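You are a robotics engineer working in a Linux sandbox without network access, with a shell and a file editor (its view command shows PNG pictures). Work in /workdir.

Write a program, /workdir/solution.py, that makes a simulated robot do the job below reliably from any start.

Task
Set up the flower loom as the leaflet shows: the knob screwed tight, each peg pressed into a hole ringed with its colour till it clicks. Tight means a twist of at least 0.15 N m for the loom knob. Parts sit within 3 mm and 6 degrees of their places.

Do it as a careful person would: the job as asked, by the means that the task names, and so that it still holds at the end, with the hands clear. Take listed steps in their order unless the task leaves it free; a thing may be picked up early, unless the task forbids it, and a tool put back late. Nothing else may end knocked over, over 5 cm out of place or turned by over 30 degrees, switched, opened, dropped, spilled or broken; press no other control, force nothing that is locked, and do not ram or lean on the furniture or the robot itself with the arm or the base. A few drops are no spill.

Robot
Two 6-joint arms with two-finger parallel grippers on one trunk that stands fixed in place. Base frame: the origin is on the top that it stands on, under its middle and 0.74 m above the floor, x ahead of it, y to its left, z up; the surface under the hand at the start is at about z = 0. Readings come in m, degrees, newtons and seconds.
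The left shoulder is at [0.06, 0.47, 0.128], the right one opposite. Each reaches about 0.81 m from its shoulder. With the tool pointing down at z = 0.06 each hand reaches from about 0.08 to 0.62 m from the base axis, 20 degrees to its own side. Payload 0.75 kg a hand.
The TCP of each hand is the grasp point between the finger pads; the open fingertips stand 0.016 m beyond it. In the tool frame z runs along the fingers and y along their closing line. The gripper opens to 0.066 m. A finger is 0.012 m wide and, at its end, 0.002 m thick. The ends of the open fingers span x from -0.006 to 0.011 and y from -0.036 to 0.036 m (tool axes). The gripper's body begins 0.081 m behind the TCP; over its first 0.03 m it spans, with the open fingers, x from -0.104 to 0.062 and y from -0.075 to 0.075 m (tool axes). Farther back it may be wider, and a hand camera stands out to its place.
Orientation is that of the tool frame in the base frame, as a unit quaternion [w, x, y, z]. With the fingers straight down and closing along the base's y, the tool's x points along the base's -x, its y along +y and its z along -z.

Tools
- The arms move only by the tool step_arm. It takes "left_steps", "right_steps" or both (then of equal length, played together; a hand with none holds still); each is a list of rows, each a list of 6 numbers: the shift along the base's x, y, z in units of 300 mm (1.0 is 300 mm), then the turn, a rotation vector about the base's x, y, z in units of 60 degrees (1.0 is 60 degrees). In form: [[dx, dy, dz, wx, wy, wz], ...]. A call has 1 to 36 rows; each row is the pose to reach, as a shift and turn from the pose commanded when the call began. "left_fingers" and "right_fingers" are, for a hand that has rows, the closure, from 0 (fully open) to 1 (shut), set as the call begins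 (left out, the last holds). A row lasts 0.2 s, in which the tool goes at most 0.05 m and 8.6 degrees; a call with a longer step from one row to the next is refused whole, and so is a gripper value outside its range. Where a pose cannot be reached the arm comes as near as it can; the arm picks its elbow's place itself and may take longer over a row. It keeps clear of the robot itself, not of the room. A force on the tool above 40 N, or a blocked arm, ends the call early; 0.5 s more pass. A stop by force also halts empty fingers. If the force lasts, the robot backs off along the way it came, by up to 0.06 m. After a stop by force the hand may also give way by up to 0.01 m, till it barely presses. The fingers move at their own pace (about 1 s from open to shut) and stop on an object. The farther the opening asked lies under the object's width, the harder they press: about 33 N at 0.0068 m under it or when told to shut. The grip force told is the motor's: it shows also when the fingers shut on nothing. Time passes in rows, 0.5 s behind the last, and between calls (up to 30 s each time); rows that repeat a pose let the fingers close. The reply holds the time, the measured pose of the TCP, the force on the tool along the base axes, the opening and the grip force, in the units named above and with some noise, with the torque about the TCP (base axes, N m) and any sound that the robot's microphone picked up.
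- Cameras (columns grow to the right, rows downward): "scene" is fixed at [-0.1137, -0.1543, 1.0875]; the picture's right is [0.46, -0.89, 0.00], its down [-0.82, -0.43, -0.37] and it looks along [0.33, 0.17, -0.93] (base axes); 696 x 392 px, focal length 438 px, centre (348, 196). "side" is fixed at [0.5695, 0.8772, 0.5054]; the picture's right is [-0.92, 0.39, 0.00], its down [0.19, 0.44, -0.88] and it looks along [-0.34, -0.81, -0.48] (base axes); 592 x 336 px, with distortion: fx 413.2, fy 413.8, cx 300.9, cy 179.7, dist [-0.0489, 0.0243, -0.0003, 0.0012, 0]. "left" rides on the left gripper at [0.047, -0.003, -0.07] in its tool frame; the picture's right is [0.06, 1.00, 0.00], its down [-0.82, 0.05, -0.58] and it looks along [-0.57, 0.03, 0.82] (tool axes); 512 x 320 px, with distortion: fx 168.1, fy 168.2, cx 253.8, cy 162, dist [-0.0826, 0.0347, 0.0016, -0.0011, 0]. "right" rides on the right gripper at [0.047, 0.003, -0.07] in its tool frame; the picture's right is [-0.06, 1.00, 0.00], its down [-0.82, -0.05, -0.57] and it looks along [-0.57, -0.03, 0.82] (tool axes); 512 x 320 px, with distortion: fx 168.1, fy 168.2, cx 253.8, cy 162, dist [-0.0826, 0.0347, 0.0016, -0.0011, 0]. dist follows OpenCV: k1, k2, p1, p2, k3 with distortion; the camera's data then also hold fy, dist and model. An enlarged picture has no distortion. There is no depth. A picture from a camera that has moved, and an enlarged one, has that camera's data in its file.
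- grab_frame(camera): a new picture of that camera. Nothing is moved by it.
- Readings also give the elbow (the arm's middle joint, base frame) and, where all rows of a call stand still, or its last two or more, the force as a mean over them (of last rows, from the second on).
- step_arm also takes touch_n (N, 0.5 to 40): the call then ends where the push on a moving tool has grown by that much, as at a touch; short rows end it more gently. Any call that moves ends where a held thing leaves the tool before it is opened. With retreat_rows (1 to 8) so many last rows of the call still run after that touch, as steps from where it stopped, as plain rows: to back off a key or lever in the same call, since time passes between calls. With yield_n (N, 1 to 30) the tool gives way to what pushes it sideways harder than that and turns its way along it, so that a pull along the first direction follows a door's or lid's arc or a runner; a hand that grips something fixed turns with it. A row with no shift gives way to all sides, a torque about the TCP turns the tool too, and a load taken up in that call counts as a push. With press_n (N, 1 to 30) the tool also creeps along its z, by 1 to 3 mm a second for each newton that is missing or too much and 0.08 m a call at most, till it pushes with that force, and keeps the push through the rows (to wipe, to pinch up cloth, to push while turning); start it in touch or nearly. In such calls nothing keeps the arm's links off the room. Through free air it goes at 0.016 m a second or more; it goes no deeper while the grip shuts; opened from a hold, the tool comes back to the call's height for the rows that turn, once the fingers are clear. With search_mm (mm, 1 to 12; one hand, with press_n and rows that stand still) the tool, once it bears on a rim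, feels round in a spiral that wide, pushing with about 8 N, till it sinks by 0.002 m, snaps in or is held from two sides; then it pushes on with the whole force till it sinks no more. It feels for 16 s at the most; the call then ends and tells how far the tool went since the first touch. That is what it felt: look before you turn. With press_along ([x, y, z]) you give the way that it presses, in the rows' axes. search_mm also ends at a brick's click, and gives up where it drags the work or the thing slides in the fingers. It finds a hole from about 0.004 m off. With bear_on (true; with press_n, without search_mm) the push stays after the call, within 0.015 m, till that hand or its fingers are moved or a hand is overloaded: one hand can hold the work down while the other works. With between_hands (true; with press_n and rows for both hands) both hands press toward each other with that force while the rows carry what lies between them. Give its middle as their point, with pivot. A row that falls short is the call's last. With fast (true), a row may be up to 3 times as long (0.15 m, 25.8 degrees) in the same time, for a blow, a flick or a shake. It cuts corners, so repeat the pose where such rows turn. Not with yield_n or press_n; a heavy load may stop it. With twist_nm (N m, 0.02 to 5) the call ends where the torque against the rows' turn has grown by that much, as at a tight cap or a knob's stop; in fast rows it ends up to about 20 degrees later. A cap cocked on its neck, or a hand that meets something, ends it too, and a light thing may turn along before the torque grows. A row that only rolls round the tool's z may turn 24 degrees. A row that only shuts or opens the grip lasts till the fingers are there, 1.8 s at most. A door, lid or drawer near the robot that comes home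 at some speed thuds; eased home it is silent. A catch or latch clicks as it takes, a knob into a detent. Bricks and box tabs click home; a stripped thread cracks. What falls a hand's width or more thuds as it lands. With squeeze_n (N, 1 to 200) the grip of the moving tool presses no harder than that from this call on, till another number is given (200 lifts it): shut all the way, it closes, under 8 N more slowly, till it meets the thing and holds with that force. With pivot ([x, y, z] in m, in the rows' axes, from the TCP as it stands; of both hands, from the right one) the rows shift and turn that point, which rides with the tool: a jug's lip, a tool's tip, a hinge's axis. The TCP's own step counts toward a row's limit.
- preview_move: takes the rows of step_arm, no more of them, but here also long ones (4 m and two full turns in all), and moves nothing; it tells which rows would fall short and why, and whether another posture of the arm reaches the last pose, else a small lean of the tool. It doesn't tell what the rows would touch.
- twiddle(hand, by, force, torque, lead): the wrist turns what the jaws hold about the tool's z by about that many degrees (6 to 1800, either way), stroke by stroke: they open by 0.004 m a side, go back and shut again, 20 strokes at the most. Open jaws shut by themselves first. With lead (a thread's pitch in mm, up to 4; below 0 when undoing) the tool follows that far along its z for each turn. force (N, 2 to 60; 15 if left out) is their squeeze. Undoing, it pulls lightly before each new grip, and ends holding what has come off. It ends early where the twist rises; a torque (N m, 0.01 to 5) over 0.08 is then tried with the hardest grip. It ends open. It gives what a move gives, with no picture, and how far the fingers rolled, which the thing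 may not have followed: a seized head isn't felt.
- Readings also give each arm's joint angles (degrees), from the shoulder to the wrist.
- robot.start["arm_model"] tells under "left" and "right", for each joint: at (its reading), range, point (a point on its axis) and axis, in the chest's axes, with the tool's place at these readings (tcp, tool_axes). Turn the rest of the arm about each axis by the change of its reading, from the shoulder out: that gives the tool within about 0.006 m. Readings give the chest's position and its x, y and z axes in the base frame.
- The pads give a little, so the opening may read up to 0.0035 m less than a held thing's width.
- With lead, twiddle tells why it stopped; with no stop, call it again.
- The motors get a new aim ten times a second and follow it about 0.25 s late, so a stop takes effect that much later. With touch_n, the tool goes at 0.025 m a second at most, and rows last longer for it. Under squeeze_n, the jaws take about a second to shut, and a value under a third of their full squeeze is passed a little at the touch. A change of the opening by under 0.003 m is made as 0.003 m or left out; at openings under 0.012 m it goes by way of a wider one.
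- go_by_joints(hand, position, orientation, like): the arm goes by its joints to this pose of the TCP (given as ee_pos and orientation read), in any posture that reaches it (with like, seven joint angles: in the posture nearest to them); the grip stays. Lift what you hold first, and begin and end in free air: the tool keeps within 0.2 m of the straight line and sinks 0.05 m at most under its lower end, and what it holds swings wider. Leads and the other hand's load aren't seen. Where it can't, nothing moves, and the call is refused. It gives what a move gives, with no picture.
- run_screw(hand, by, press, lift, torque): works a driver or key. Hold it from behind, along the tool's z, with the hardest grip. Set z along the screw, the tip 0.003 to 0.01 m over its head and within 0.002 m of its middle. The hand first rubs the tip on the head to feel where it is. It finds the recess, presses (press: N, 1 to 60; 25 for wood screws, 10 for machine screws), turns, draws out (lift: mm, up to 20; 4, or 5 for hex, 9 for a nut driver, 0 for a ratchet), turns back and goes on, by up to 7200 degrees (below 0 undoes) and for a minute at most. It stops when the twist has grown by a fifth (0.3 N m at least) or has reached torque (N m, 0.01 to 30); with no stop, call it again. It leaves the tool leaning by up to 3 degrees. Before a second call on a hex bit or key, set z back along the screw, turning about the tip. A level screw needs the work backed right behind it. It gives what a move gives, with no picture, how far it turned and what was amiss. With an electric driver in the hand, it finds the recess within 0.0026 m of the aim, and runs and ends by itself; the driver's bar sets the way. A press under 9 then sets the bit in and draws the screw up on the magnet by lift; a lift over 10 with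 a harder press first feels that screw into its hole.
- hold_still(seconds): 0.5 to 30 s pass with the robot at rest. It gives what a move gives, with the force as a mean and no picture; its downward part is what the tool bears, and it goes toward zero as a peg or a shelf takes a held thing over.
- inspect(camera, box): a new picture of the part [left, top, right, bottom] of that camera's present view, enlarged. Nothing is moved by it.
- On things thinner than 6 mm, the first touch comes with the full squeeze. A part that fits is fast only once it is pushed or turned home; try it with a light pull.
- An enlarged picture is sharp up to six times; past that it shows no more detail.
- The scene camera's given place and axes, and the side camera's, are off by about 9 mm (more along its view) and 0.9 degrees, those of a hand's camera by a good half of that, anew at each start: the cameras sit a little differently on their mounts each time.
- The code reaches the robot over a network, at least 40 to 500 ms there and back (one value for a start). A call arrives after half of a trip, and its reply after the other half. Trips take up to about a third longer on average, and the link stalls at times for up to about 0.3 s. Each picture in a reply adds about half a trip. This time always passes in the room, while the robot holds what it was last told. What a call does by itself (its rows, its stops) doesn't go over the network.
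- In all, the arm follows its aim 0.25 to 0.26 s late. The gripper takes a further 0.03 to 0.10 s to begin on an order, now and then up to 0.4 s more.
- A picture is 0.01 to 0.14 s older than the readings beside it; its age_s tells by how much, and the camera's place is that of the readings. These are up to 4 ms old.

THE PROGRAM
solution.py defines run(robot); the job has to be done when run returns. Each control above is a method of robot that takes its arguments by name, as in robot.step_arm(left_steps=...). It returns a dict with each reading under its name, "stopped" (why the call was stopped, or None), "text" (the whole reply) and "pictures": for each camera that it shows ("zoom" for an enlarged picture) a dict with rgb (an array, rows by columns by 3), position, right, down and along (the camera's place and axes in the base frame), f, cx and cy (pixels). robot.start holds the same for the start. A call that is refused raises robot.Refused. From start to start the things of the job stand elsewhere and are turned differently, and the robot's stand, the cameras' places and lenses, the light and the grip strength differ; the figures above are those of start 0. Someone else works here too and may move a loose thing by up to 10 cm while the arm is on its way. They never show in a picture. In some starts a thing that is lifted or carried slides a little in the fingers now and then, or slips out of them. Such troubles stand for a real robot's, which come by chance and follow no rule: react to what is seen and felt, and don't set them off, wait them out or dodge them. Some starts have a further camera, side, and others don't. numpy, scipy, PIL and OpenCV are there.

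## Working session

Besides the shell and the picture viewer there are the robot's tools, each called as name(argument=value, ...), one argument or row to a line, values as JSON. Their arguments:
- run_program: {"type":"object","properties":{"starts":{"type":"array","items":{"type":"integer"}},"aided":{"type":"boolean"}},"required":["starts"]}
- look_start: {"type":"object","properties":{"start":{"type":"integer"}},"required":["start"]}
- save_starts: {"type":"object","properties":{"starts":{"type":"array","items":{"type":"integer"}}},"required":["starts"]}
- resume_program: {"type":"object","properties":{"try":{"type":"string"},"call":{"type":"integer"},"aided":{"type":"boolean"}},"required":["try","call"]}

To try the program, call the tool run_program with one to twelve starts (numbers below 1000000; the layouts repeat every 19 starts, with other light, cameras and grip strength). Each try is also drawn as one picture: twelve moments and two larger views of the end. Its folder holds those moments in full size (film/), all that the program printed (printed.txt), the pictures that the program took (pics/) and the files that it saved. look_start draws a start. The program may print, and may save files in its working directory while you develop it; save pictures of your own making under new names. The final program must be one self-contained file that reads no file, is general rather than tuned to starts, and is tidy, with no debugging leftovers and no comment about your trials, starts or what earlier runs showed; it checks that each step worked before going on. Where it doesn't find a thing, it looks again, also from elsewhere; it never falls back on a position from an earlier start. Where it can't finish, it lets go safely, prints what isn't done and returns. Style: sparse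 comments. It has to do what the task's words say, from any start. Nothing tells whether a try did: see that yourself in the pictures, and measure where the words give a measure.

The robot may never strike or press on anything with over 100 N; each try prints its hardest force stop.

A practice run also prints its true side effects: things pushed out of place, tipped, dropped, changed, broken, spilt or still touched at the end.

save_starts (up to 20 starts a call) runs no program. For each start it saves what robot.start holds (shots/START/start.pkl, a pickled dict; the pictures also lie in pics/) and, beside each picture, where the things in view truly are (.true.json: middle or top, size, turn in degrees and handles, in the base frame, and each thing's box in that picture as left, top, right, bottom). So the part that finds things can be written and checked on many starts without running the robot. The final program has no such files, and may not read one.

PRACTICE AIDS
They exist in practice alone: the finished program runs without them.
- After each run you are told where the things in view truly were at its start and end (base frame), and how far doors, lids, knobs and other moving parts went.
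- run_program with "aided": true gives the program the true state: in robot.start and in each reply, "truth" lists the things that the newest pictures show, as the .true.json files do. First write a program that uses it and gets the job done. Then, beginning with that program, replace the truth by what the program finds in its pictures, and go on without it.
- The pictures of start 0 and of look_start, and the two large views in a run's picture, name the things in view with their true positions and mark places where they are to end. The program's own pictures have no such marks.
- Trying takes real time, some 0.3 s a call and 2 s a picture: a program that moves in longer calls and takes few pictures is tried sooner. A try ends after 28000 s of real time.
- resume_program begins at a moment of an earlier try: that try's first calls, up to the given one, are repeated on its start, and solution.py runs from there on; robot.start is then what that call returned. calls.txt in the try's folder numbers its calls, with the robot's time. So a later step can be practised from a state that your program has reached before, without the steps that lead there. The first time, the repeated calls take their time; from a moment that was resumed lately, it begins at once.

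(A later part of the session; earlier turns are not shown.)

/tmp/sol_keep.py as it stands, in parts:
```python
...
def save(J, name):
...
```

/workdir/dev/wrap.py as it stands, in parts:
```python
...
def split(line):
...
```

run_program(
  starts=[96,78,79,80,81,82],
)

```text
start 96: the program ran to its end; ended at 1971 s after 909 calls; force stops 0; side effects: none; picture: runs/059_start96/film.png
truly, at the start (base frame, m): loom base middle [0.293, -0.001, 0.035], turned 27.0 degrees; loom ring middle [0.413, 0.32, 0.013], turned -90.0 degrees; loom disc middle [0.421, -0.233, 0.021], turned -147.0 degrees; loom knob middle [0.24, -0.404, 0.013], turned -12.0 degrees; loom peg middle [0.147, -0.26, 0.006], turned 47.0 degrees; loom peg middle [0.285, 0.207, 0.01], turned -76.0 degrees; loom peg middle [0.202, 0.239, 0.006], turned 165.0 degrees; loom peg middle [0.491, -0.355, 0.012], turned 61.0 degrees; loom peg middle [0.24, 0.392, 0.032], turned -90.0 degrees; loom peg middle [0.255, -0.193, 0.012], turned 86.0 degrees; loom peg middle [0.5, -0.398, 0.01], turned -84.0 degrees; loom peg middle [0.297, 0.433, 0.009], turned 135.0 degrees; loom peg middle [0.087, 0.202, 0.006], turned -17.0 degrees; loom peg middle [0.326, -0.176, 0.008], turned 100.0 degrees; loom peg middle [0.258, 0.35, 0.03], turned 91.0 degrees; loom peg middle [0.199, -0.29, 0.006], turned 76.0 degrees
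truly, at the end (base frame, m): loom base middle [0.289, -0.007, 0.035], turned 26.0 degrees; loom ring middle [0.289, -0.007, 0.035], turned -155.0 degrees; loom disc middle [0.289, -0.007, 0.043], turned -154.0 degrees; loom knob middle [0.289, -0.007, 0.068], turned 64.0 degrees; loom peg middle [0.321, -0.075, 0.055], turned -35.0 degrees; loom peg middle [0.36, -0.032, 0.055], turned 64.0 degrees; loom peg middle [0.222, -0.039, 0.055], turned -10.0 degrees; loom peg middle [0.219, 0.019, 0.055], turned -64.0 degrees; loom peg middle [0.257, 0.061, 0.055], turned 24.0 degrees; loom peg middle [0.315, 0.064, 0.055], turned -73.0 degrees; loom peg middle [0.357, 0.025, 0.055], turned -39.0 degrees; loom peg middle [0.264, -0.078, 0.055], turned 77.0 degrees; loom peg middle [0.261, -0.039, 0.055], turned 87.0 degrees; loom peg middle [0.287, 0.036, 0.055], turned -32.0 degrees; loom peg middle [0.257, 0.022, 0.055], turned -154.0 degrees; loom peg middle [0.332, -0.004, 0.055], turned -2.0 degrees
The loom is set up.

start 78: the program ran to its end; ended at 1845 s after 971 calls; force stops 0; side effects: none; picture: runs/059_start78/film.png
truly, at the start (base frame, m): loom base middle [0.314, -0.023, 0.035], turned 109.0 degrees; loom ring middle [0.413, 0.27, 0.013], turned -90.0 degrees; loom disc middle [0.448, -0.255, 0.021], turned 125.0 degrees; loom knob middle [0.337, -0.34, 0.016], turned 47.0 degrees; loom peg middle [0.197, -0.293, 0.006], turned -166.0 degrees; loom peg middle [0.419, 0.41, 0.006], turned -81.0 degrees; loom peg middle [0.211, 0.257, 0.006], turned 177.0 degrees; loom peg middle [0.224, -0.439, 0.011], turned -112.0 degrees; loom peg middle [0.249, 0.213, 0.024], turned -89.0 degrees; loom peg middle [0.351, -0.4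, 0.012], turned 48.0 degrees; loom peg middle [0.486, -0.422, 0.012], turned 48.0 degrees; loom peg middle [0.261, 0.254, 0.012], turned -171.0 degrees; loom peg middle [0.119, 0.16, 0.006], turned 90.0 degrees; loom peg middle [0.429, -0.452, 0.01], turned 31.0 degrees; loom peg middle [0.466, 0.157, 0.006], turned -178.0 degrees; loom peg middle [0.141, -0.305, 0.006], turned 106.0 degrees
truly, at the end (base frame, m): loom base middle [0.309, -0.029, 0.035], turned 108.0 degrees; loom ring middle [0.309, -0.028, 0.035], turned -162.0 degrees; loom disc middle [0.308, -0.029, 0.043], turned -162.0 degrees; loom knob middle [0.309, -0.029, 0.068], turned 71.0 degrees; loom peg middle [0.38, -0.005, 0.055], turned 93.0 degrees; loom peg middle [0.376, -0.062, 0.055], turned -68.0 degrees; loom peg middle [0.332, -0.1, 0.055], turned 67.0 degrees; loom peg middle [0.343, 0.039, 0.055], turned -37.0 degrees; loom peg middle [0.237, -0.051, 0.055], turned 10.0 degrees; loom peg middle [0.242, 0.006, 0.055], turned -55.0 degrees; loom peg middle [0.286, 0.043, 0.055], turned -95.0 degrees; loom peg middle [0.274, -0.095, 0.055], turned 4.0 degrees; loom peg middle [0.276, -0.056, 0.055], turned 49.0 degrees; loom peg middle [0.312, 0.014, 0.055], turned 153.0 degrees; loom peg middle [0.336, -0.062, 0.055], turned 48.0 degrees; loom peg middle [0.266, -0.025, 0.055], turned -62.0 degrees
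Could not press in yellow peg 3 this time: a peg lies badly in the fingers.
The loom is set up.

start 79: the program ran to its end; ended at 2094 s after 978 calls; force stops 0; side effects: none; picture: runs/059_start79/film.png
truly, at the start (base frame, m): loom base middle [0.213, -0.037, 0.035], turned -7.0 degrees; loom ring middle [0.456, 0.326, 0.013], turned 128.0 degrees; loom disc middle [0.411, -0.275, 0.021], turned 177.0 degrees; loom knob middle [0.296, -0.227, 0.014], turned 179.0 degrees; loom peg middle [0.045, -0.162, 0.006], turned -32.0 degrees; loom peg middle [0.269, 0.213, 0.012], turned -6.0 degrees; loom peg middle [0.079, 0.187, 0.006], turned 91.0 degrees; loom peg middle [0.396, -0.447, 0.01], turned -14.0 degrees; loom peg middle [0.246, 0.376, 0.012], turned -86.0 degrees; loom peg middle [0.415, -0.407, 0.012], turned 154.0 degrees; loom peg middle [0.264, -0.469, 0.006], turned -122.0 degrees; loom peg middle [0.164, 0.377, 0.006], turned -107.0 degrees; loom peg middle [0.124, 0.202, 0.006], turned 121.0 degrees; loom peg middle [0.465, -0.41, 0.01], turned -59.0 degrees; loom peg middle [0.242, 0.215, 0.032], turned -91.0 degrees; loom peg middle [0.069, -0.239, 0.006], turned -149.0 degrees
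truly, at the end (base frame, m): loom base middle [0.212, -0.038, 0.035], turned -8.0 degrees; loom ring middle [0.212, -0.038, 0.035], turned 82.0 degrees; loom disc middle [0.213, -0.038, 0.043], turned -98.0 degrees; loom knob middle [0.212, -0.038, 0.068], turned 169.0 degrees; loom peg middle [0.138, -0.028, 0.055], turned -69.0 degrees; loom peg middle [0.153, -0.083, 0.055], turned 88.0 degrees; loom peg middle [0.286, -0.048, 0.055], turned 87.0 degrees; loom peg middle [0.272, 0.008, 0.055], turned -55.0 degrees; loom peg middle [0.202, -0.112, 0.055], turned -7.0 degrees; loom peg middle [0.167, 0.022, 0.055], turned -19.0 degrees; loom peg middle [0.222, 0.037, 0.055], turned -56.0 degrees; loom peg middle [0.257, -0.097, 0.055], turned 53.0 degrees; loom peg middle [0.224, -0.08, 0.055], turned 65.0 degrees; loom peg middle [0.234, -0.001, 0.055], turned -64.0 degrees; loom peg middle [0.202, 0.004, 0.055], turned 17.0 degrees; loom peg middle [0.175, -0.016, 0.055], turned -86.0 degrees
The loom is set up.

start 80: the program ran to its end; ended at 2250 s after 1088 calls; force stops 0; side effects: none; picture: runs/059_start80/film.png
truly, at the start (base frame, m): loom base middle [0.321, -0.025, 0.035], turned -85.0 degrees; loom ring middle [0.366, 0.355, 0.013], turned 68.0 degrees; loom disc middle [0.358, -0.229, 0.021], turned -4.0 degrees; loom knob middle [0.303, -0.452, 0.014], turned 152.0 degrees; loom peg middle [0.129, -0.219, 0.006], turned -129.0 degrees; loom peg middle [0.35, 0.215, 0.012], turned -162.0 degrees; loom peg middle [0.158, 0.28, 0.008], turned 144.0 degrees; loom peg middle [0.191, -0.191, 0.006], turned 114.0 degrees; loom peg middle [0.215, 0.296, 0.012], turned 6.0 degrees; loom peg middle [0.304, -0.372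, 0.012], turned 117.0 degrees; loom peg middle [0.263, -0.419, 0.012], turned 38.0 degrees; loom peg middle [0.299, 0.215, 0.012], turned -14.0 degrees; loom peg middle [0.01, 0.249, 0.006], turned 168.0 degrees; loom peg middle [0.237, -0.457, 0.008], turned -133.0 degrees; loom peg middle [0.251, 0.195, 0.01], turned -52.0 degrees; loom peg middle [0.004, -0.302, 0.006], turned 105.0 degrees
truly, at the end (base frame, m): loom base middle [0.318, -0.025, 0.035], turned -86.0 degrees; loom ring middle [0.318, -0.025, 0.035], turned 4.0 degrees; loom disc middle [0.318, -0.025, 0.043], turned 4.0 degrees; loom knob middle [0.318, -0.025, 0.068], turned -96.0 degrees; loom peg middle [0.243, -0.03, 0.055], turned -10.0 degrees; loom peg middle [0.374, -0.075, 0.055], turned 40.0 degrees; loom peg middle [0.393, -0.021, 0.055], turned 87.0 degrees; loom peg middle [0.368, 0.031, 0.055], turned -104.0 degrees; loom peg middle [0.323, -0.1, 0.055], turned 68.0 degrees; loom peg middle [0.262, 0.024, 0.055], turned -60.0 degrees; loom peg middle [0.314, 0.049, 0.055], turned -49.0 degrees; loom peg middle [0.268, -0.082, 0.055], turned 96.0 degrees; loom peg middle [0.337, -0.064, 0.055], turned 88.0 degrees; loom peg middle [0.332, 0.015, 0.055], turned -76.0 degrees; loom peg middle [0.279, -0.044, 0.055], turned 49.0 degrees; loom peg middle [0.304, -0.066, 0.055], turned -113.0 degrees
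Could not put on the ring this time: the ring does not go into its place.
Could not press in red peg 3 this time: the left hand cannot reach the hole.
The loom is set up.

start 81: the program ran to its end; ended at 2350 s after 1073 calls; force stops 0; side effects: none; picture: runs/059_start81/film.png
truly, at the start (base frame, m): loom base middle [0.341, -0.007, 0.035], turned 62.0 degrees; loom ring middle [0.41, 0.351, 0.013], turned -2.0 degrees; loom disc middle [0.375, -0.25, 0.021], turned 97.0 degrees; loom knob middle [0.416, -0.401, 0.014], turned -75.0 degrees; loom peg middle [0.155, -0.195, 0.006], turned 119.0 degrees; loom peg middle [0.249, 0.279, 0.024], turned -88.0 degrees; loom peg middle [0.115, 0.351, 0.006], turned 8.0 degrees; loom peg middle [0.479, -0.262, 0.012], turned -111.0 degrees; loom peg middle [0.27, 0.207, 0.006], turned 172.0 degrees; loom peg middle [0.303, -0.348, 0.012], turned 179.0 degrees; loom peg middle [0.267, -0.217, 0.012], turned -10.0 degrees; loom peg middle [0.267, 0.396, 0.012], turned -9.0 degrees; loom peg middle [0.159, 0.239, 0.006], turned -24.0 degrees; loom peg middle [0.242, -0.183, 0.01], turned -165.0 degrees; loom peg middle [0.291, 0.415, 0.012], turned -125.0 degrees; loom peg middle [0.092, -0.283, 0.006], turned -77.0 degrees
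truly, at the end (base frame, m): loom base middle [0.337, -0.004, 0.035], turned 60.0 degrees; loom ring middle [0.337, -0.004, 0.035], turned -30.0 degrees; loom disc middle [0.337, -0.004, 0.043], turned 150.0 degrees; loom knob middle [0.337, -0.004, 0.068], turned -148.0 degrees; loom peg middle [0.374, 0.061, 0.055], turned -44.0 degrees; loom peg middle [0.264, -0.024, 0.055], turned 10.0 degrees; loom peg middle [0.402, -0.042, 0.055], turned 41.0 degrees; loom peg middle [0.409, 0.016, 0.055], turned 45.0 degrees; loom peg middle [0.299, -0.069, 0.055], turned 47.0 degrees; loom peg middle [0.317, 0.068, 0.055], turned -68.0 degrees; loom peg middle [0.272, 0.033, 0.055], turned -74.0 degrees; loom peg middle [0.356, -0.077, 0.055], turned 66.0 degrees; loom peg middle [0.295, 0.001, 0.055], turned 94.0 degrees; loom peg middle [0.311, 0.03, 0.055], turned -112.0 degrees; loom peg middle [0.332, -0.047, 0.055], turned 45.0 degrees; loom peg middle [0.371, 0.022, 0.055], turned -59.0 degrees
Could not press in teal peg 3 this time: a teal peg is not where it should be.
The loom is set up.

start 82: the program ran to its end; ended at 2079 s after 951 calls; force stops 0; side effects: none; picture: runs/059_start82/film.png
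truly, at the start (base frame, m): loom base middle [0.241, -0.004, 0.035], turned 172.0 degrees; loom ring middle [0.449, 0.403, 0.013], turned 119.0 degrees; loom disc middle [0.445, -0.204, 0.021], turned 23.0 degrees; loom knob middle [0.463, -0.34, 0.016], turned -114.0 degrees; loom peg middle [0.105, -0.231, 0.006], turned -69.0 degrees; loom peg middle [0.208, 0.392, 0.006], turned 169.0 degrees; loom peg middle [0.117, 0.24, 0.006], turned -67.0 degrees; loom peg middle [0.342, -0.292, 0.012], turned 86.0 degrees; loom peg middle [0.378, 0.211, 0.01], turned -78.0 degrees; loom peg middle [0.391, -0.3, 0.012], turned 1.0 degrees; loom peg middle [0.328, -0.349, 0.012], turned 63.0 degrees; loom peg middle [0.363, 0.247, 0.012], turned -56.0 degrees; loom peg middle [0.224, 0.145, 0.006], turned 88.0 degrees; loom peg middle [0.393, -0.356, 0.012], turned 147.0 degrees; loom peg middle [0.312, 0.283, 0.012], turned 3.0 degrees; loom peg middle [0.173, -0.207, 0.006], turned 26.0 degrees
truly, at the end (base frame, m): loom base middle [0.241, -0.007, 0.035], turned 172.0 degrees; loom ring middle [0.241, -0.007, 0.035], turned 82.0 degrees; loom disc middle [0.241, -0.007, 0.043], turned 82.0 degrees; loom knob middle [0.241, -0.007, 0.068], turned -63.0 degrees; loom peg middle [0.167, 0.004, 0.055], turned -88.0 degrees; loom peg middle [0.285, -0.068, 0.055], turned 26.0 degrees; loom peg middle [0.315, -0.018, 0.055], turned 62.0 degrees; loom peg middle [0.301, 0.038, 0.055], turned -64.0 degrees; loom peg middle [0.23, -0.081, 0.055], turned 79.0 degrees; loom peg middle [0.196, 0.053, 0.055], turned -84.0 degrees; loom peg middle [0.252, 0.067, 0.055], turned -94.0 degrees; loom peg middle [0.181, -0.052, 0.055], turned 98.0 degrees; loom peg middle [0.199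, -0.017, 0.055], turned -47.0 degrees; loom peg middle [0.204, 0.015, 0.055], turned -109.0 degrees; loom peg middle [0.252, -0.049, 0.055], turned 67.0 degrees; loom peg middle [0.263, 0.03, 0.055], turned -35.0 degrees
The loom is set up.
```

```bash
cd /workdir && ls runs/059_start96/film runs/059_start96 && python3 - <<'E'
from PIL import Image
print(Image.open('runs/059_start96/film.png').size)
import glob
fs=sorted(glob.glob('runs/059_start96/pics/*.png')); print(fs[-4:], Image.open(fs[-1]).size)
E
cat > dev/ends.py <<'E'
import sys,glob
from PIL import Image,ImageDraw
runs=sorted(glob.glob('/workdir/runs/'+sys.argv[1]+'_start*'))
W=Image.new('RGB',(640*3,400*((len(runs)+2)//3)))
for i,r in enumerate(runs):
    f=sorted(glob.glob(r+'/pics/*.png'),key=lambda f:int(f.split('/')[-1].split('_')[0]))[-1]
    im=Image.open(f).convert('RGB').resize((640,400)); ImageDraw.Draw(im).text((5,5),r.split('/')[-1],fill=(255,255,255))
    W.paste(im,((i%3)*640,(i//3)*400))
W.save('/workdir/v/a.png')
E
python3 dev/ends.py 059
```

```text
runs/059_start96:
calls.txt
film
film.png
pics
printed.txt
solution.py

runs/059_start96/film:
00_0s.png
01_48s.png
02_110s.png
03_161s.png
04_293s.png
05_456s.png
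06_710s.png
07_925s.png
08_1145s.png
09_1341s.png
10_1651s.png
11_1971s.png
(1280, 1000)
['runs/059_start96/pics/956_zoom.png', 'runs/059_start96/pics/959_zoom.png', 'runs/059_start96/pics/971_zoom.png', 'runs/059_start96/pics/973_zoom.png'] (512, 320)
```

View /workdir/v/a.png

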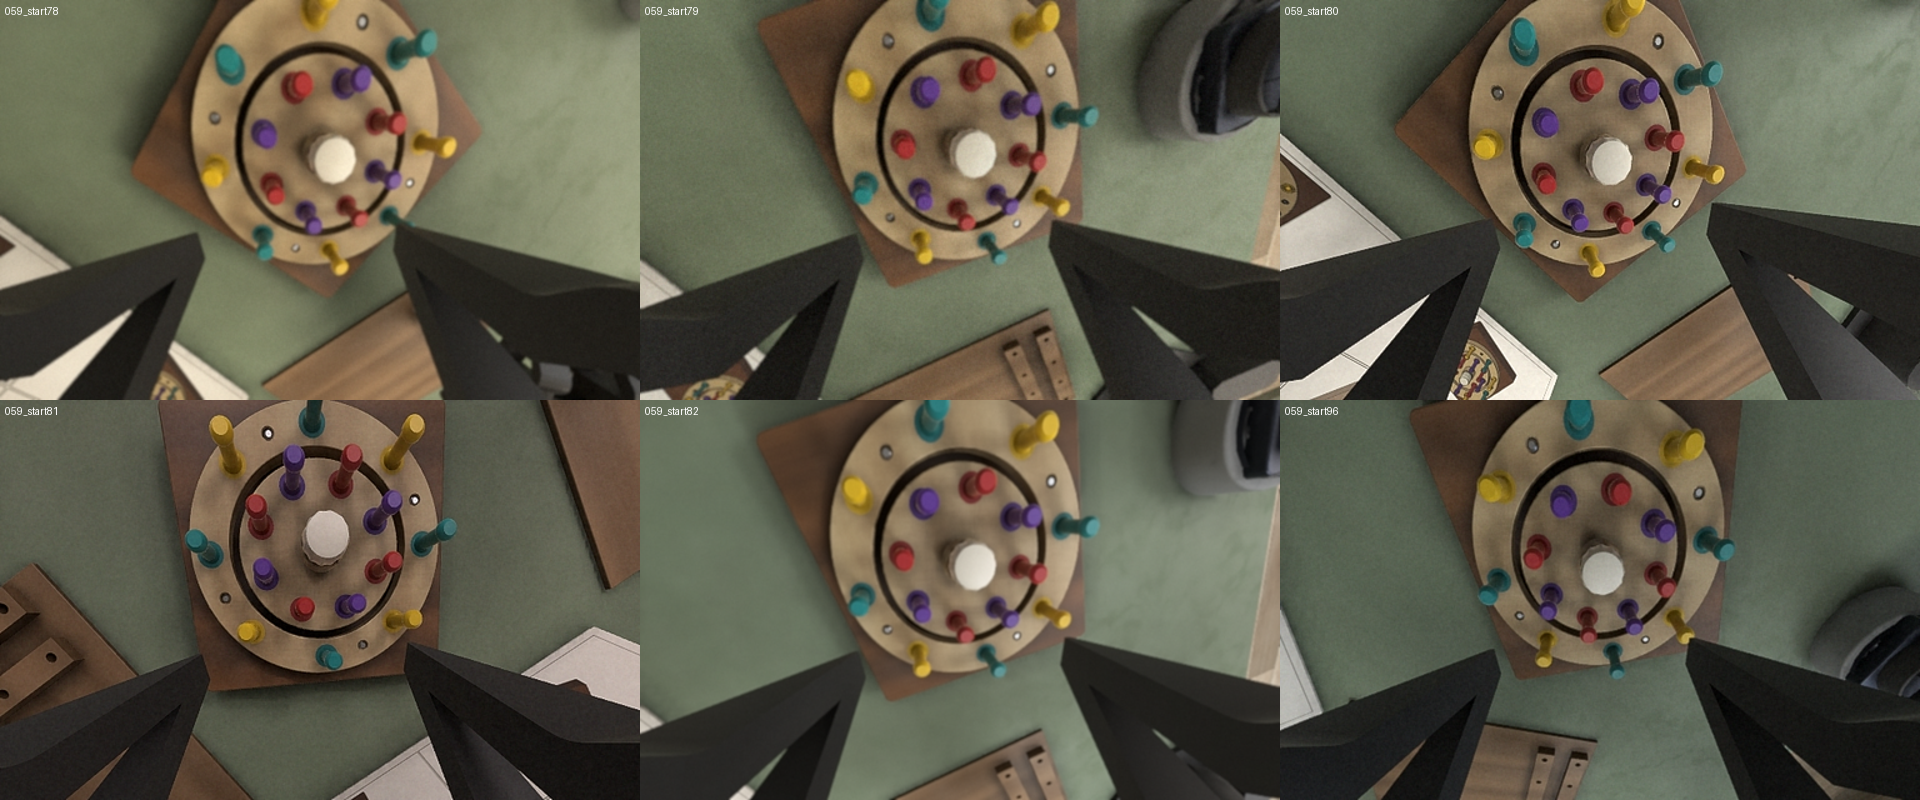

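run_program(
  starts=[85,86,87,88,89,90],
)

```text
start 85: the program ran to its end; ended at 1765 s after 956 calls; force stops 0; side effects: none; picture: runs/060_start85/film.png
truly, at the start (base frame, m): loom base middle [0.327, 0.021, 0.035], turned -128.0 degrees; loom ring middle [0.504, 0.338, 0.013], turned 172.0 degrees; loom disc middle [0.509, -0.27, 0.021], turned 96.0 degrees; loom knob middle [0.312, -0.386, 0.016], turned 150.0 degrees; loom peg middle [0.088, -0.229, 0.006], turned -147.0 degrees; loom peg middle [0.265, 0.373, 0.012], turned -9.0 degrees; loom peg middle [0.152, 0.277, 0.006], turned -122.0 degrees; loom peg middle [0.209, -0.374, 0.008], turned -176.0 degrees; loom peg middle [0.246, 0.222, 0.012], turned 95.0 degrees; loom peg middle [0.504, -0.394, 0.011], turned -46.0 degrees; loom peg middle [0.416, -0.249, 0.012], turned -100.0 degrees; loom peg middle [0.312, 0.386, 0.012], turned 10.0 degrees; loom peg middle [0.147, 0.365, 0.006], turned 121.0 degrees; loom peg middle [0.335, -0.23, 0.012], turned -41.0 degrees; loom peg middle [0.349, 0.241, 0.012], turned 118.0 degrees; loom peg middle [0.124, -0.321, 0.006], turned -7.0 degrees
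truly, at the end (base frame, m): loom base middle [0.322, 0.028, 0.035], turned -129.0 degrees; loom ring middle [0.322, 0.028, 0.035], turned 141.0 degrees; loom disc middle [0.322, 0.028, 0.043], turned 141.0 degrees; loom knob middle [0.322, 0.028, 0.068], turned -156.0 degrees; loom peg middle [0.369, 0.086, 0.055], turned -59.0 degrees; loom peg middle [0.247, 0.02, 0.055], turned 92.0 degrees; loom peg middle [0.38, -0.019, 0.055], turned 53.0 degrees; loom peg middle [0.397, 0.036, 0.055], turned -23.0 degrees; loom peg middle [0.275, -0.031, 0.055], turned 35.0 degrees; loom peg middle [0.314, 0.102, 0.055], turned -84.0 degrees; loom peg middle [0.264, 0.075, 0.055], turned -49.0 degrees; loom peg middle [0.33, -0.047, 0.055], turned 43.0 degrees; loom peg middle [0.363, 0.016, 0.055], turned 67.0 degrees; loom peg middle [0.301, 0.066, 0.055], turned -64.0 degrees; loom peg middle [0.31, -0.013, 0.055], turned 94.0 degrees; loom peg middle [0.36, 0.049, 0.055], turned -65.0 degrees
The loom is set up.

start 86: the program ran to its end; ended at 2157 s after 974 calls; force stops 0; side effects: none; picture: runs/060_start86/film.png
truly, at the start (base frame, m): loom base middle [0.351, -0.011, 0.035], turned -28.0 degrees; loom ring middle [0.498, 0.354, 0.013], turned -147.0 degrees; loom disc middle [0.403, -0.249, 0.021], turned 97.0 degrees; loom knob middle [0.455, -0.387, 0.016], turned 9.0 degrees; loom peg middle [0.184, -0.254, 0.006], turned 124.0 degrees; loom peg middle [0.316, 0.216, 0.012], turned -68.0 degrees; loom peg middle [0.096, 0.219, 0.006], turned 35.0 degrees; loom peg middle [0.229, -0.462, 0.006], turned -75.0 degrees; loom peg middle [0.341, 0.361, 0.012], turned -37.0 degrees; loom peg middle [0.346, -0.373, 0.012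], turned -75.0 degrees; loom peg middle [0.49, -0.342, 0.012], turned 167.0 degrees; loom peg middle [0.357, 0.326, 0.012], turned -9.0 degrees; loom peg middle [0.144, 0.23, 0.006], turned 93.0 degrees; loom peg middle [0.308, -0.31, 0.012], turned 156.0 degrees; loom peg middle [0.215, 0.38, 0.006], turned -108.0 degrees; loom peg middle [0.063, -0.243, 0.006], turned 31.0 degrees
truly, at the end (base frame, m): loom base middle [0.348, -0.005, 0.035], turned -29.0 degrees; loom ring middle [0.347, -0.005, 0.035], turned 151.0 degrees; loom disc middle [0.348, -0.005, 0.043], turned 151.0 degrees; loom knob middle [0.348, -0.005, 0.068], turned 48.0 degrees; loom peg middle [0.384, 0.06, 0.055], turned -41.0 degrees; loom peg middle [0.275, -0.025, 0.055], turned 32.0 degrees; loom peg middle [0.413, -0.042, 0.055], turned 50.0 degrees; loom peg middle [0.42, 0.015, 0.055], turned -177.0 degrees; loom peg middle [0.311, -0.07, 0.055], turned 74.0 degrees; loom peg middle [0.327, 0.067, 0.055], turned -65.0 degrees; loom peg middle [0.282, 0.032, 0.055], turned 33.0 degrees; loom peg middle [0.368, -0.077, 0.055], turned 42.0 degrees; loom peg middle [0.342, -0.048, 0.055], turned 76.0 degrees; loom peg middle [0.321, 0.029, 0.055], turned -90.0 degrees; loom peg middle [0.305, 0.0, 0.055], turned 8.0 degrees; loom peg middle [0.382, 0.022, 0.055], turned -22.0 degrees
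The loom is set up.

start 87: the program ran to its end; ended at 1754 s after 930 calls; force stops 0; side effects: none; picture: runs/060_start87/film.png
truly, at the start (base frame, m): loom base middle [0.341, 0.028, 0.035], turned 58.0 degrees; loom ring middle [0.488, 0.385, 0.012], turned -12.0 degrees; loom disc middle [0.407, -0.198, 0.021], turned 25.0 degrees; loom knob middle [0.448, -0.365, 0.016], turned -109.0 degrees; loom peg middle [0.143, -0.308, 0.006], turned -76.0 degrees; loom peg middle [0.284, 0.296, 0.032], turned -90.0 degrees; loom peg middle [0.235, 0.203, 0.01], turned -135.0 degrees; loom peg middle [0.312, -0.201, 0.012], turned 6.0 degrees; loom peg middle [0.194, 0.418, 0.006], turned -4.0 degrees; loom peg middle [0.277, -0.39, 0.012], turned 81.0 degrees; loom peg middle [0.224, -0.417, 0.006], turned 68.0 degrees; loom peg middle [0.263, 0.265, 0.012], turned -17.0 degrees; loom peg middle [0.178, 0.304, 0.006], turned 64.0 degrees; loom peg middle [0.149, -0.373, 0.006], turned -159.0 degrees; loom peg middle [0.323, 0.492, 0.006], turned -100.0 degrees; loom peg middle [0.109, -0.18, 0.006], turned 150.0 degrees
truly, at the end (base frame, m): loom base middle [0.341, 0.026, 0.035], turned 58.0 degrees; loom ring middle [0.341, 0.026, 0.035], turned -32.0 degrees; loom disc middle [0.34, 0.026, 0.043], turned 59.0 degrees; loom knob middle [0.341, 0.026, 0.068], turned -82.0 degrees; loom peg middle [0.277, 0.066, 0.055], turned -66.0 degrees; loom peg middle [0.324, 0.099, 0.055], turned 46.0 degrees; loom peg middle [0.301, -0.037, 0.055], turned 72.0 degrees; loom peg middle [0.414, 0.044, 0.055], turned -56.0 degrees; loom peg middle [0.405, -0.013, 0.055], turned -85.0 degrees; loom peg middle [0.268, 0.009, 0.055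], turned -53.0 degrees; loom peg middle [0.381, 0.09, 0.055], turned -6.0 degrees; loom peg middle [0.358, -0.047, 0.055], turned 44.0 degrees; loom peg middle [0.334, -0.017, 0.055], turned 37.0 degrees; loom peg middle [0.375, 0.051, 0.055], turned -89.0 degrees; loom peg middle [0.383, 0.019, 0.055], turned -89.0 degrees; loom peg middle [0.366, -0.009, 0.055], turned -6.0 degrees
The loom is set up.

start 88: the program ran to its end; ended at 2213 s after 1063 calls; force stops 0; side effects: none; picture: runs/060_start88/film.png
truly, at the start (base frame, m): loom base middle [0.237, -0.048, 0.035], turned -80.0 degrees; loom ring middle [0.363, 0.27, 0.013], turned -90.0 degrees; loom disc middle [0.39, -0.268, 0.021], turned 106.0 degrees; loom knob middle [0.333, -0.401, 0.016], turned 158.0 degrees; loom peg middle [0.08, -0.282, 0.006], turned 177.0 degrees; loom peg middle [0.211, 0.238, 0.012], turned -12.0 degrees; loom peg middle [0.038, 0.182, 0.006], turned 69.0 degrees; loom peg middle [0.299, -0.238, 0.008], turned 119.0 degrees; loom peg middle [0.189, 0.386, 0.008], turned 71.0 degrees; loom peg middle [0.474, -0.444, 0.008], turned 36.0 degrees; loom peg middle [0.289, -0.356, 0.012], turned 169.0 degrees; loom peg middle [0.255, 0.254, 0.012], turned -7.0 degrees; loom peg middle [0.161, 0.241, 0.006], turned 175.0 degrees; loom peg middle [0.218, -0.385, 0.012], turned -174.0 degrees; loom peg middle [0.363, 0.393, 0.006], turned 63.0 degrees; loom peg middle [0.127, -0.331, 0.006], turned -89.0 degrees
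truly, at the end (base frame, m): loom base middle [0.236, -0.046, 0.035], turned -81.0 degrees; loom ring middle [0.236, -0.045, 0.035], turned -171.0 degrees; loom disc middle [0.236, -0.045, 0.043], turned 99.0 degrees; loom knob middle [0.236, -0.046, 0.068], turned -154.0 degrees; loom peg middle [0.31, -0.034, 0.055], turned -49.0 degrees; loom peg middle [0.192, -0.106, 0.055], turned 80.0 degrees; loom peg middle [0.162, -0.057, 0.055], turned 89.0 degrees; loom peg middle [0.175, -0.001, 0.055], turned -43.0 degrees; loom peg middle [0.248, -0.119, 0.055], turned 53.0 degrees; loom peg middle [0.28, 0.016, 0.055], turned 17.0 degrees; loom peg middle [0.224, 0.029, 0.055], turned -12.0 degrees; loom peg middle [0.297, -0.089, 0.055], turned 68.0 degrees; loom peg middle [0.2, -0.068, 0.055], turned 59.0 degrees; loom peg middle [0.246, -0.003, 0.055], turned -93.0 degrees; loom peg middle [0.259, -0.082, 0.055], turned 164.0 degrees; loom peg middle [0.278, -0.055, 0.055], turned 167.0 degrees
The loom is set up.

start 89: the program ran to its end; ended at 2112 s after 938 calls; force stops 0; side effects: none; picture: runs/060_start89/film.png
truly, at the start (base frame, m): loom base middle [0.337, 0.032, 0.035], turned -73.0 degrees; loom ring middle [0.418, 0.324, 0.013], turned -90.0 degrees; loom disc middle [0.404, -0.179, 0.021], turned 108.0 degrees; loom knob middle [0.437, -0.294, 0.016], turned -18.0 degrees; loom peg middle [0.06, -0.185, 0.006], turned 37.0 degrees; loom peg middle [0.429, 0.44, 0.008], turned 23.0 degrees; loom peg middle [0.185, 0.308, 0.006], turned 24.0 degrees; loom peg middle [0.321, -0.382, 0.011], turned -136.0 degrees; loom peg middle [0.299, 0.206, 0.008], turned -138.0 degrees; loom peg middle [0.33, -0.34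, 0.012], turned -72.0 degrees; loom peg middle [0.352, -0.387, 0.01], turned -13.0 degrees; loom peg middle [0.311, 0.373, 0.012], turned -7.0 degrees; loom peg middle [0.117, 0.24, 0.006], turned 174.0 degrees; loom peg middle [0.323, -0.288, 0.012], turned 145.0 degrees; loom peg middle [0.202, 0.365, 0.006], turned 99.0 degrees; loom peg middle [0.123, -0.181, 0.006], turned 49.0 degrees
truly, at the end (base frame, m): loom base middle [0.336, 0.034, 0.035], turned -74.0 degrees; loom ring middle [0.336, 0.034, 0.035], turned -164.0 degrees; loom disc middle [0.336, 0.034, 0.043], turned 106.0 degrees; loom knob middle [0.336, 0.034, 0.068], turned 10.0 degrees; loom peg middle [0.314, 0.106, 0.055], turned -52.0 degrees; loom peg middle [0.401, -0.002, 0.055], turned 43.0 degrees; loom peg middle [0.264, 0.013, 0.055], turned 57.0 degrees; loom peg middle [0.371, 0.1, 0.055], turned -40.0 degrees; loom peg middle [0.357, -0.038, 0.055], turned 71.0 degrees; loom peg middle [0.27, 0.07, 0.055], turned -73.0 degrees; loom peg middle [0.407, 0.055, 0.055], turned -87.0 degrees; loom peg middle [0.3, -0.032, 0.055], turned 96.0 degrees; loom peg middle [0.302, 0.007, 0.055], turned 70.0 degrees; loom peg middle [0.341, 0.077, 0.055], turned -42.0 degrees; loom peg middle [0.363, 0.001, 0.055], turned -157.0 degrees; loom peg middle [0.293, 0.039, 0.055], turned -54.0 degrees
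The loom is set up.

start 90: the program ran to its end; ended at 2246 s after 989 calls; force stops 0; side effects: none; picture: runs/060_start90/film.png
truly, at the start (base frame, m): loom base middle [0.293, -0.04, 0.035], turned -23.0 degrees; loom ring middle [0.361, 0.265, 0.013], turned -88.0 degrees; loom disc middle [0.403, -0.292, 0.021], turned 179.0 degrees; loom knob middle [0.323, -0.426, 0.016], turned 0.0 degrees; loom peg middle [0.124, -0.268, 0.006], turned -169.0 degrees; loom peg middle [0.253, 0.31, 0.012], turned -172.0 degrees; loom peg middle [0.15, 0.154, 0.006], turned 33.0 degrees; loom peg middle [0.283, -0.326, 0.012], turned -17.0 degrees; loom peg middle [0.271, 0.372, 0.01], turned 156.0 degrees; loom peg middle [0.32, -0.281, 0.012], turned -46.0 degrees; loom peg middle [0.276, -0.441, 0.012], turned -137.0 degrees; loom peg middle [0.236, 0.165, 0.012], turned 73.0 degrees; loom peg middle [0.141, 0.242, 0.006], turned 44.0 degrees; loom peg middle [0.269, -0.275, 0.012], turned -115.0 degrees; loom peg middle [0.35, 0.384, 0.006], turned -18.0 degrees; loom peg middle [0.088, -0.214, 0.006], turned -138.0 degrees
truly, at the end (base frame, m): loom base middle [0.293, -0.037, 0.035], turned -23.0 degrees; loom ring middle [0.293, -0.037, 0.035], turned -113.0 degrees; loom disc middle [0.293, -0.037, 0.043], turned -113.0 degrees; loom knob middle [0.293, -0.037, 0.068], turned 28.0 degrees; loom peg middle [0.322, 0.032, 0.055], turned -67.0 degrees; loom peg middle [0.32, -0.107, 0.055], turned 42.0 degrees; loom peg middle [0.362, -0.066, 0.055], turned -116.0 degrees; loom peg middle [0.265, 0.033, 0.055], turned -52.0 degrees; loom peg middle [0.263, -0.106, 0.055], turned 47.0 degrees; loom peg middle [0.223, -0.065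, 0.055], turned -42.0 degrees; loom peg middle [0.224, -0.008, 0.055], turned -42.0 degrees; loom peg middle [0.362, -0.009, 0.055], turned 87.0 degrees; loom peg middle [0.336, -0.037, 0.055], turned -178.0 degrees; loom peg middle [0.263, -0.006, 0.055], turned -75.0 degrees; loom peg middle [0.293, -0.08, 0.055], turned 69.0 degrees; loom peg middle [0.324, -0.007, 0.055], turned -49.0 degrees
The loom is set up.
```

```bash
cd /workdir && python3 dev/ends.py 060
```

```text
(no output)
```

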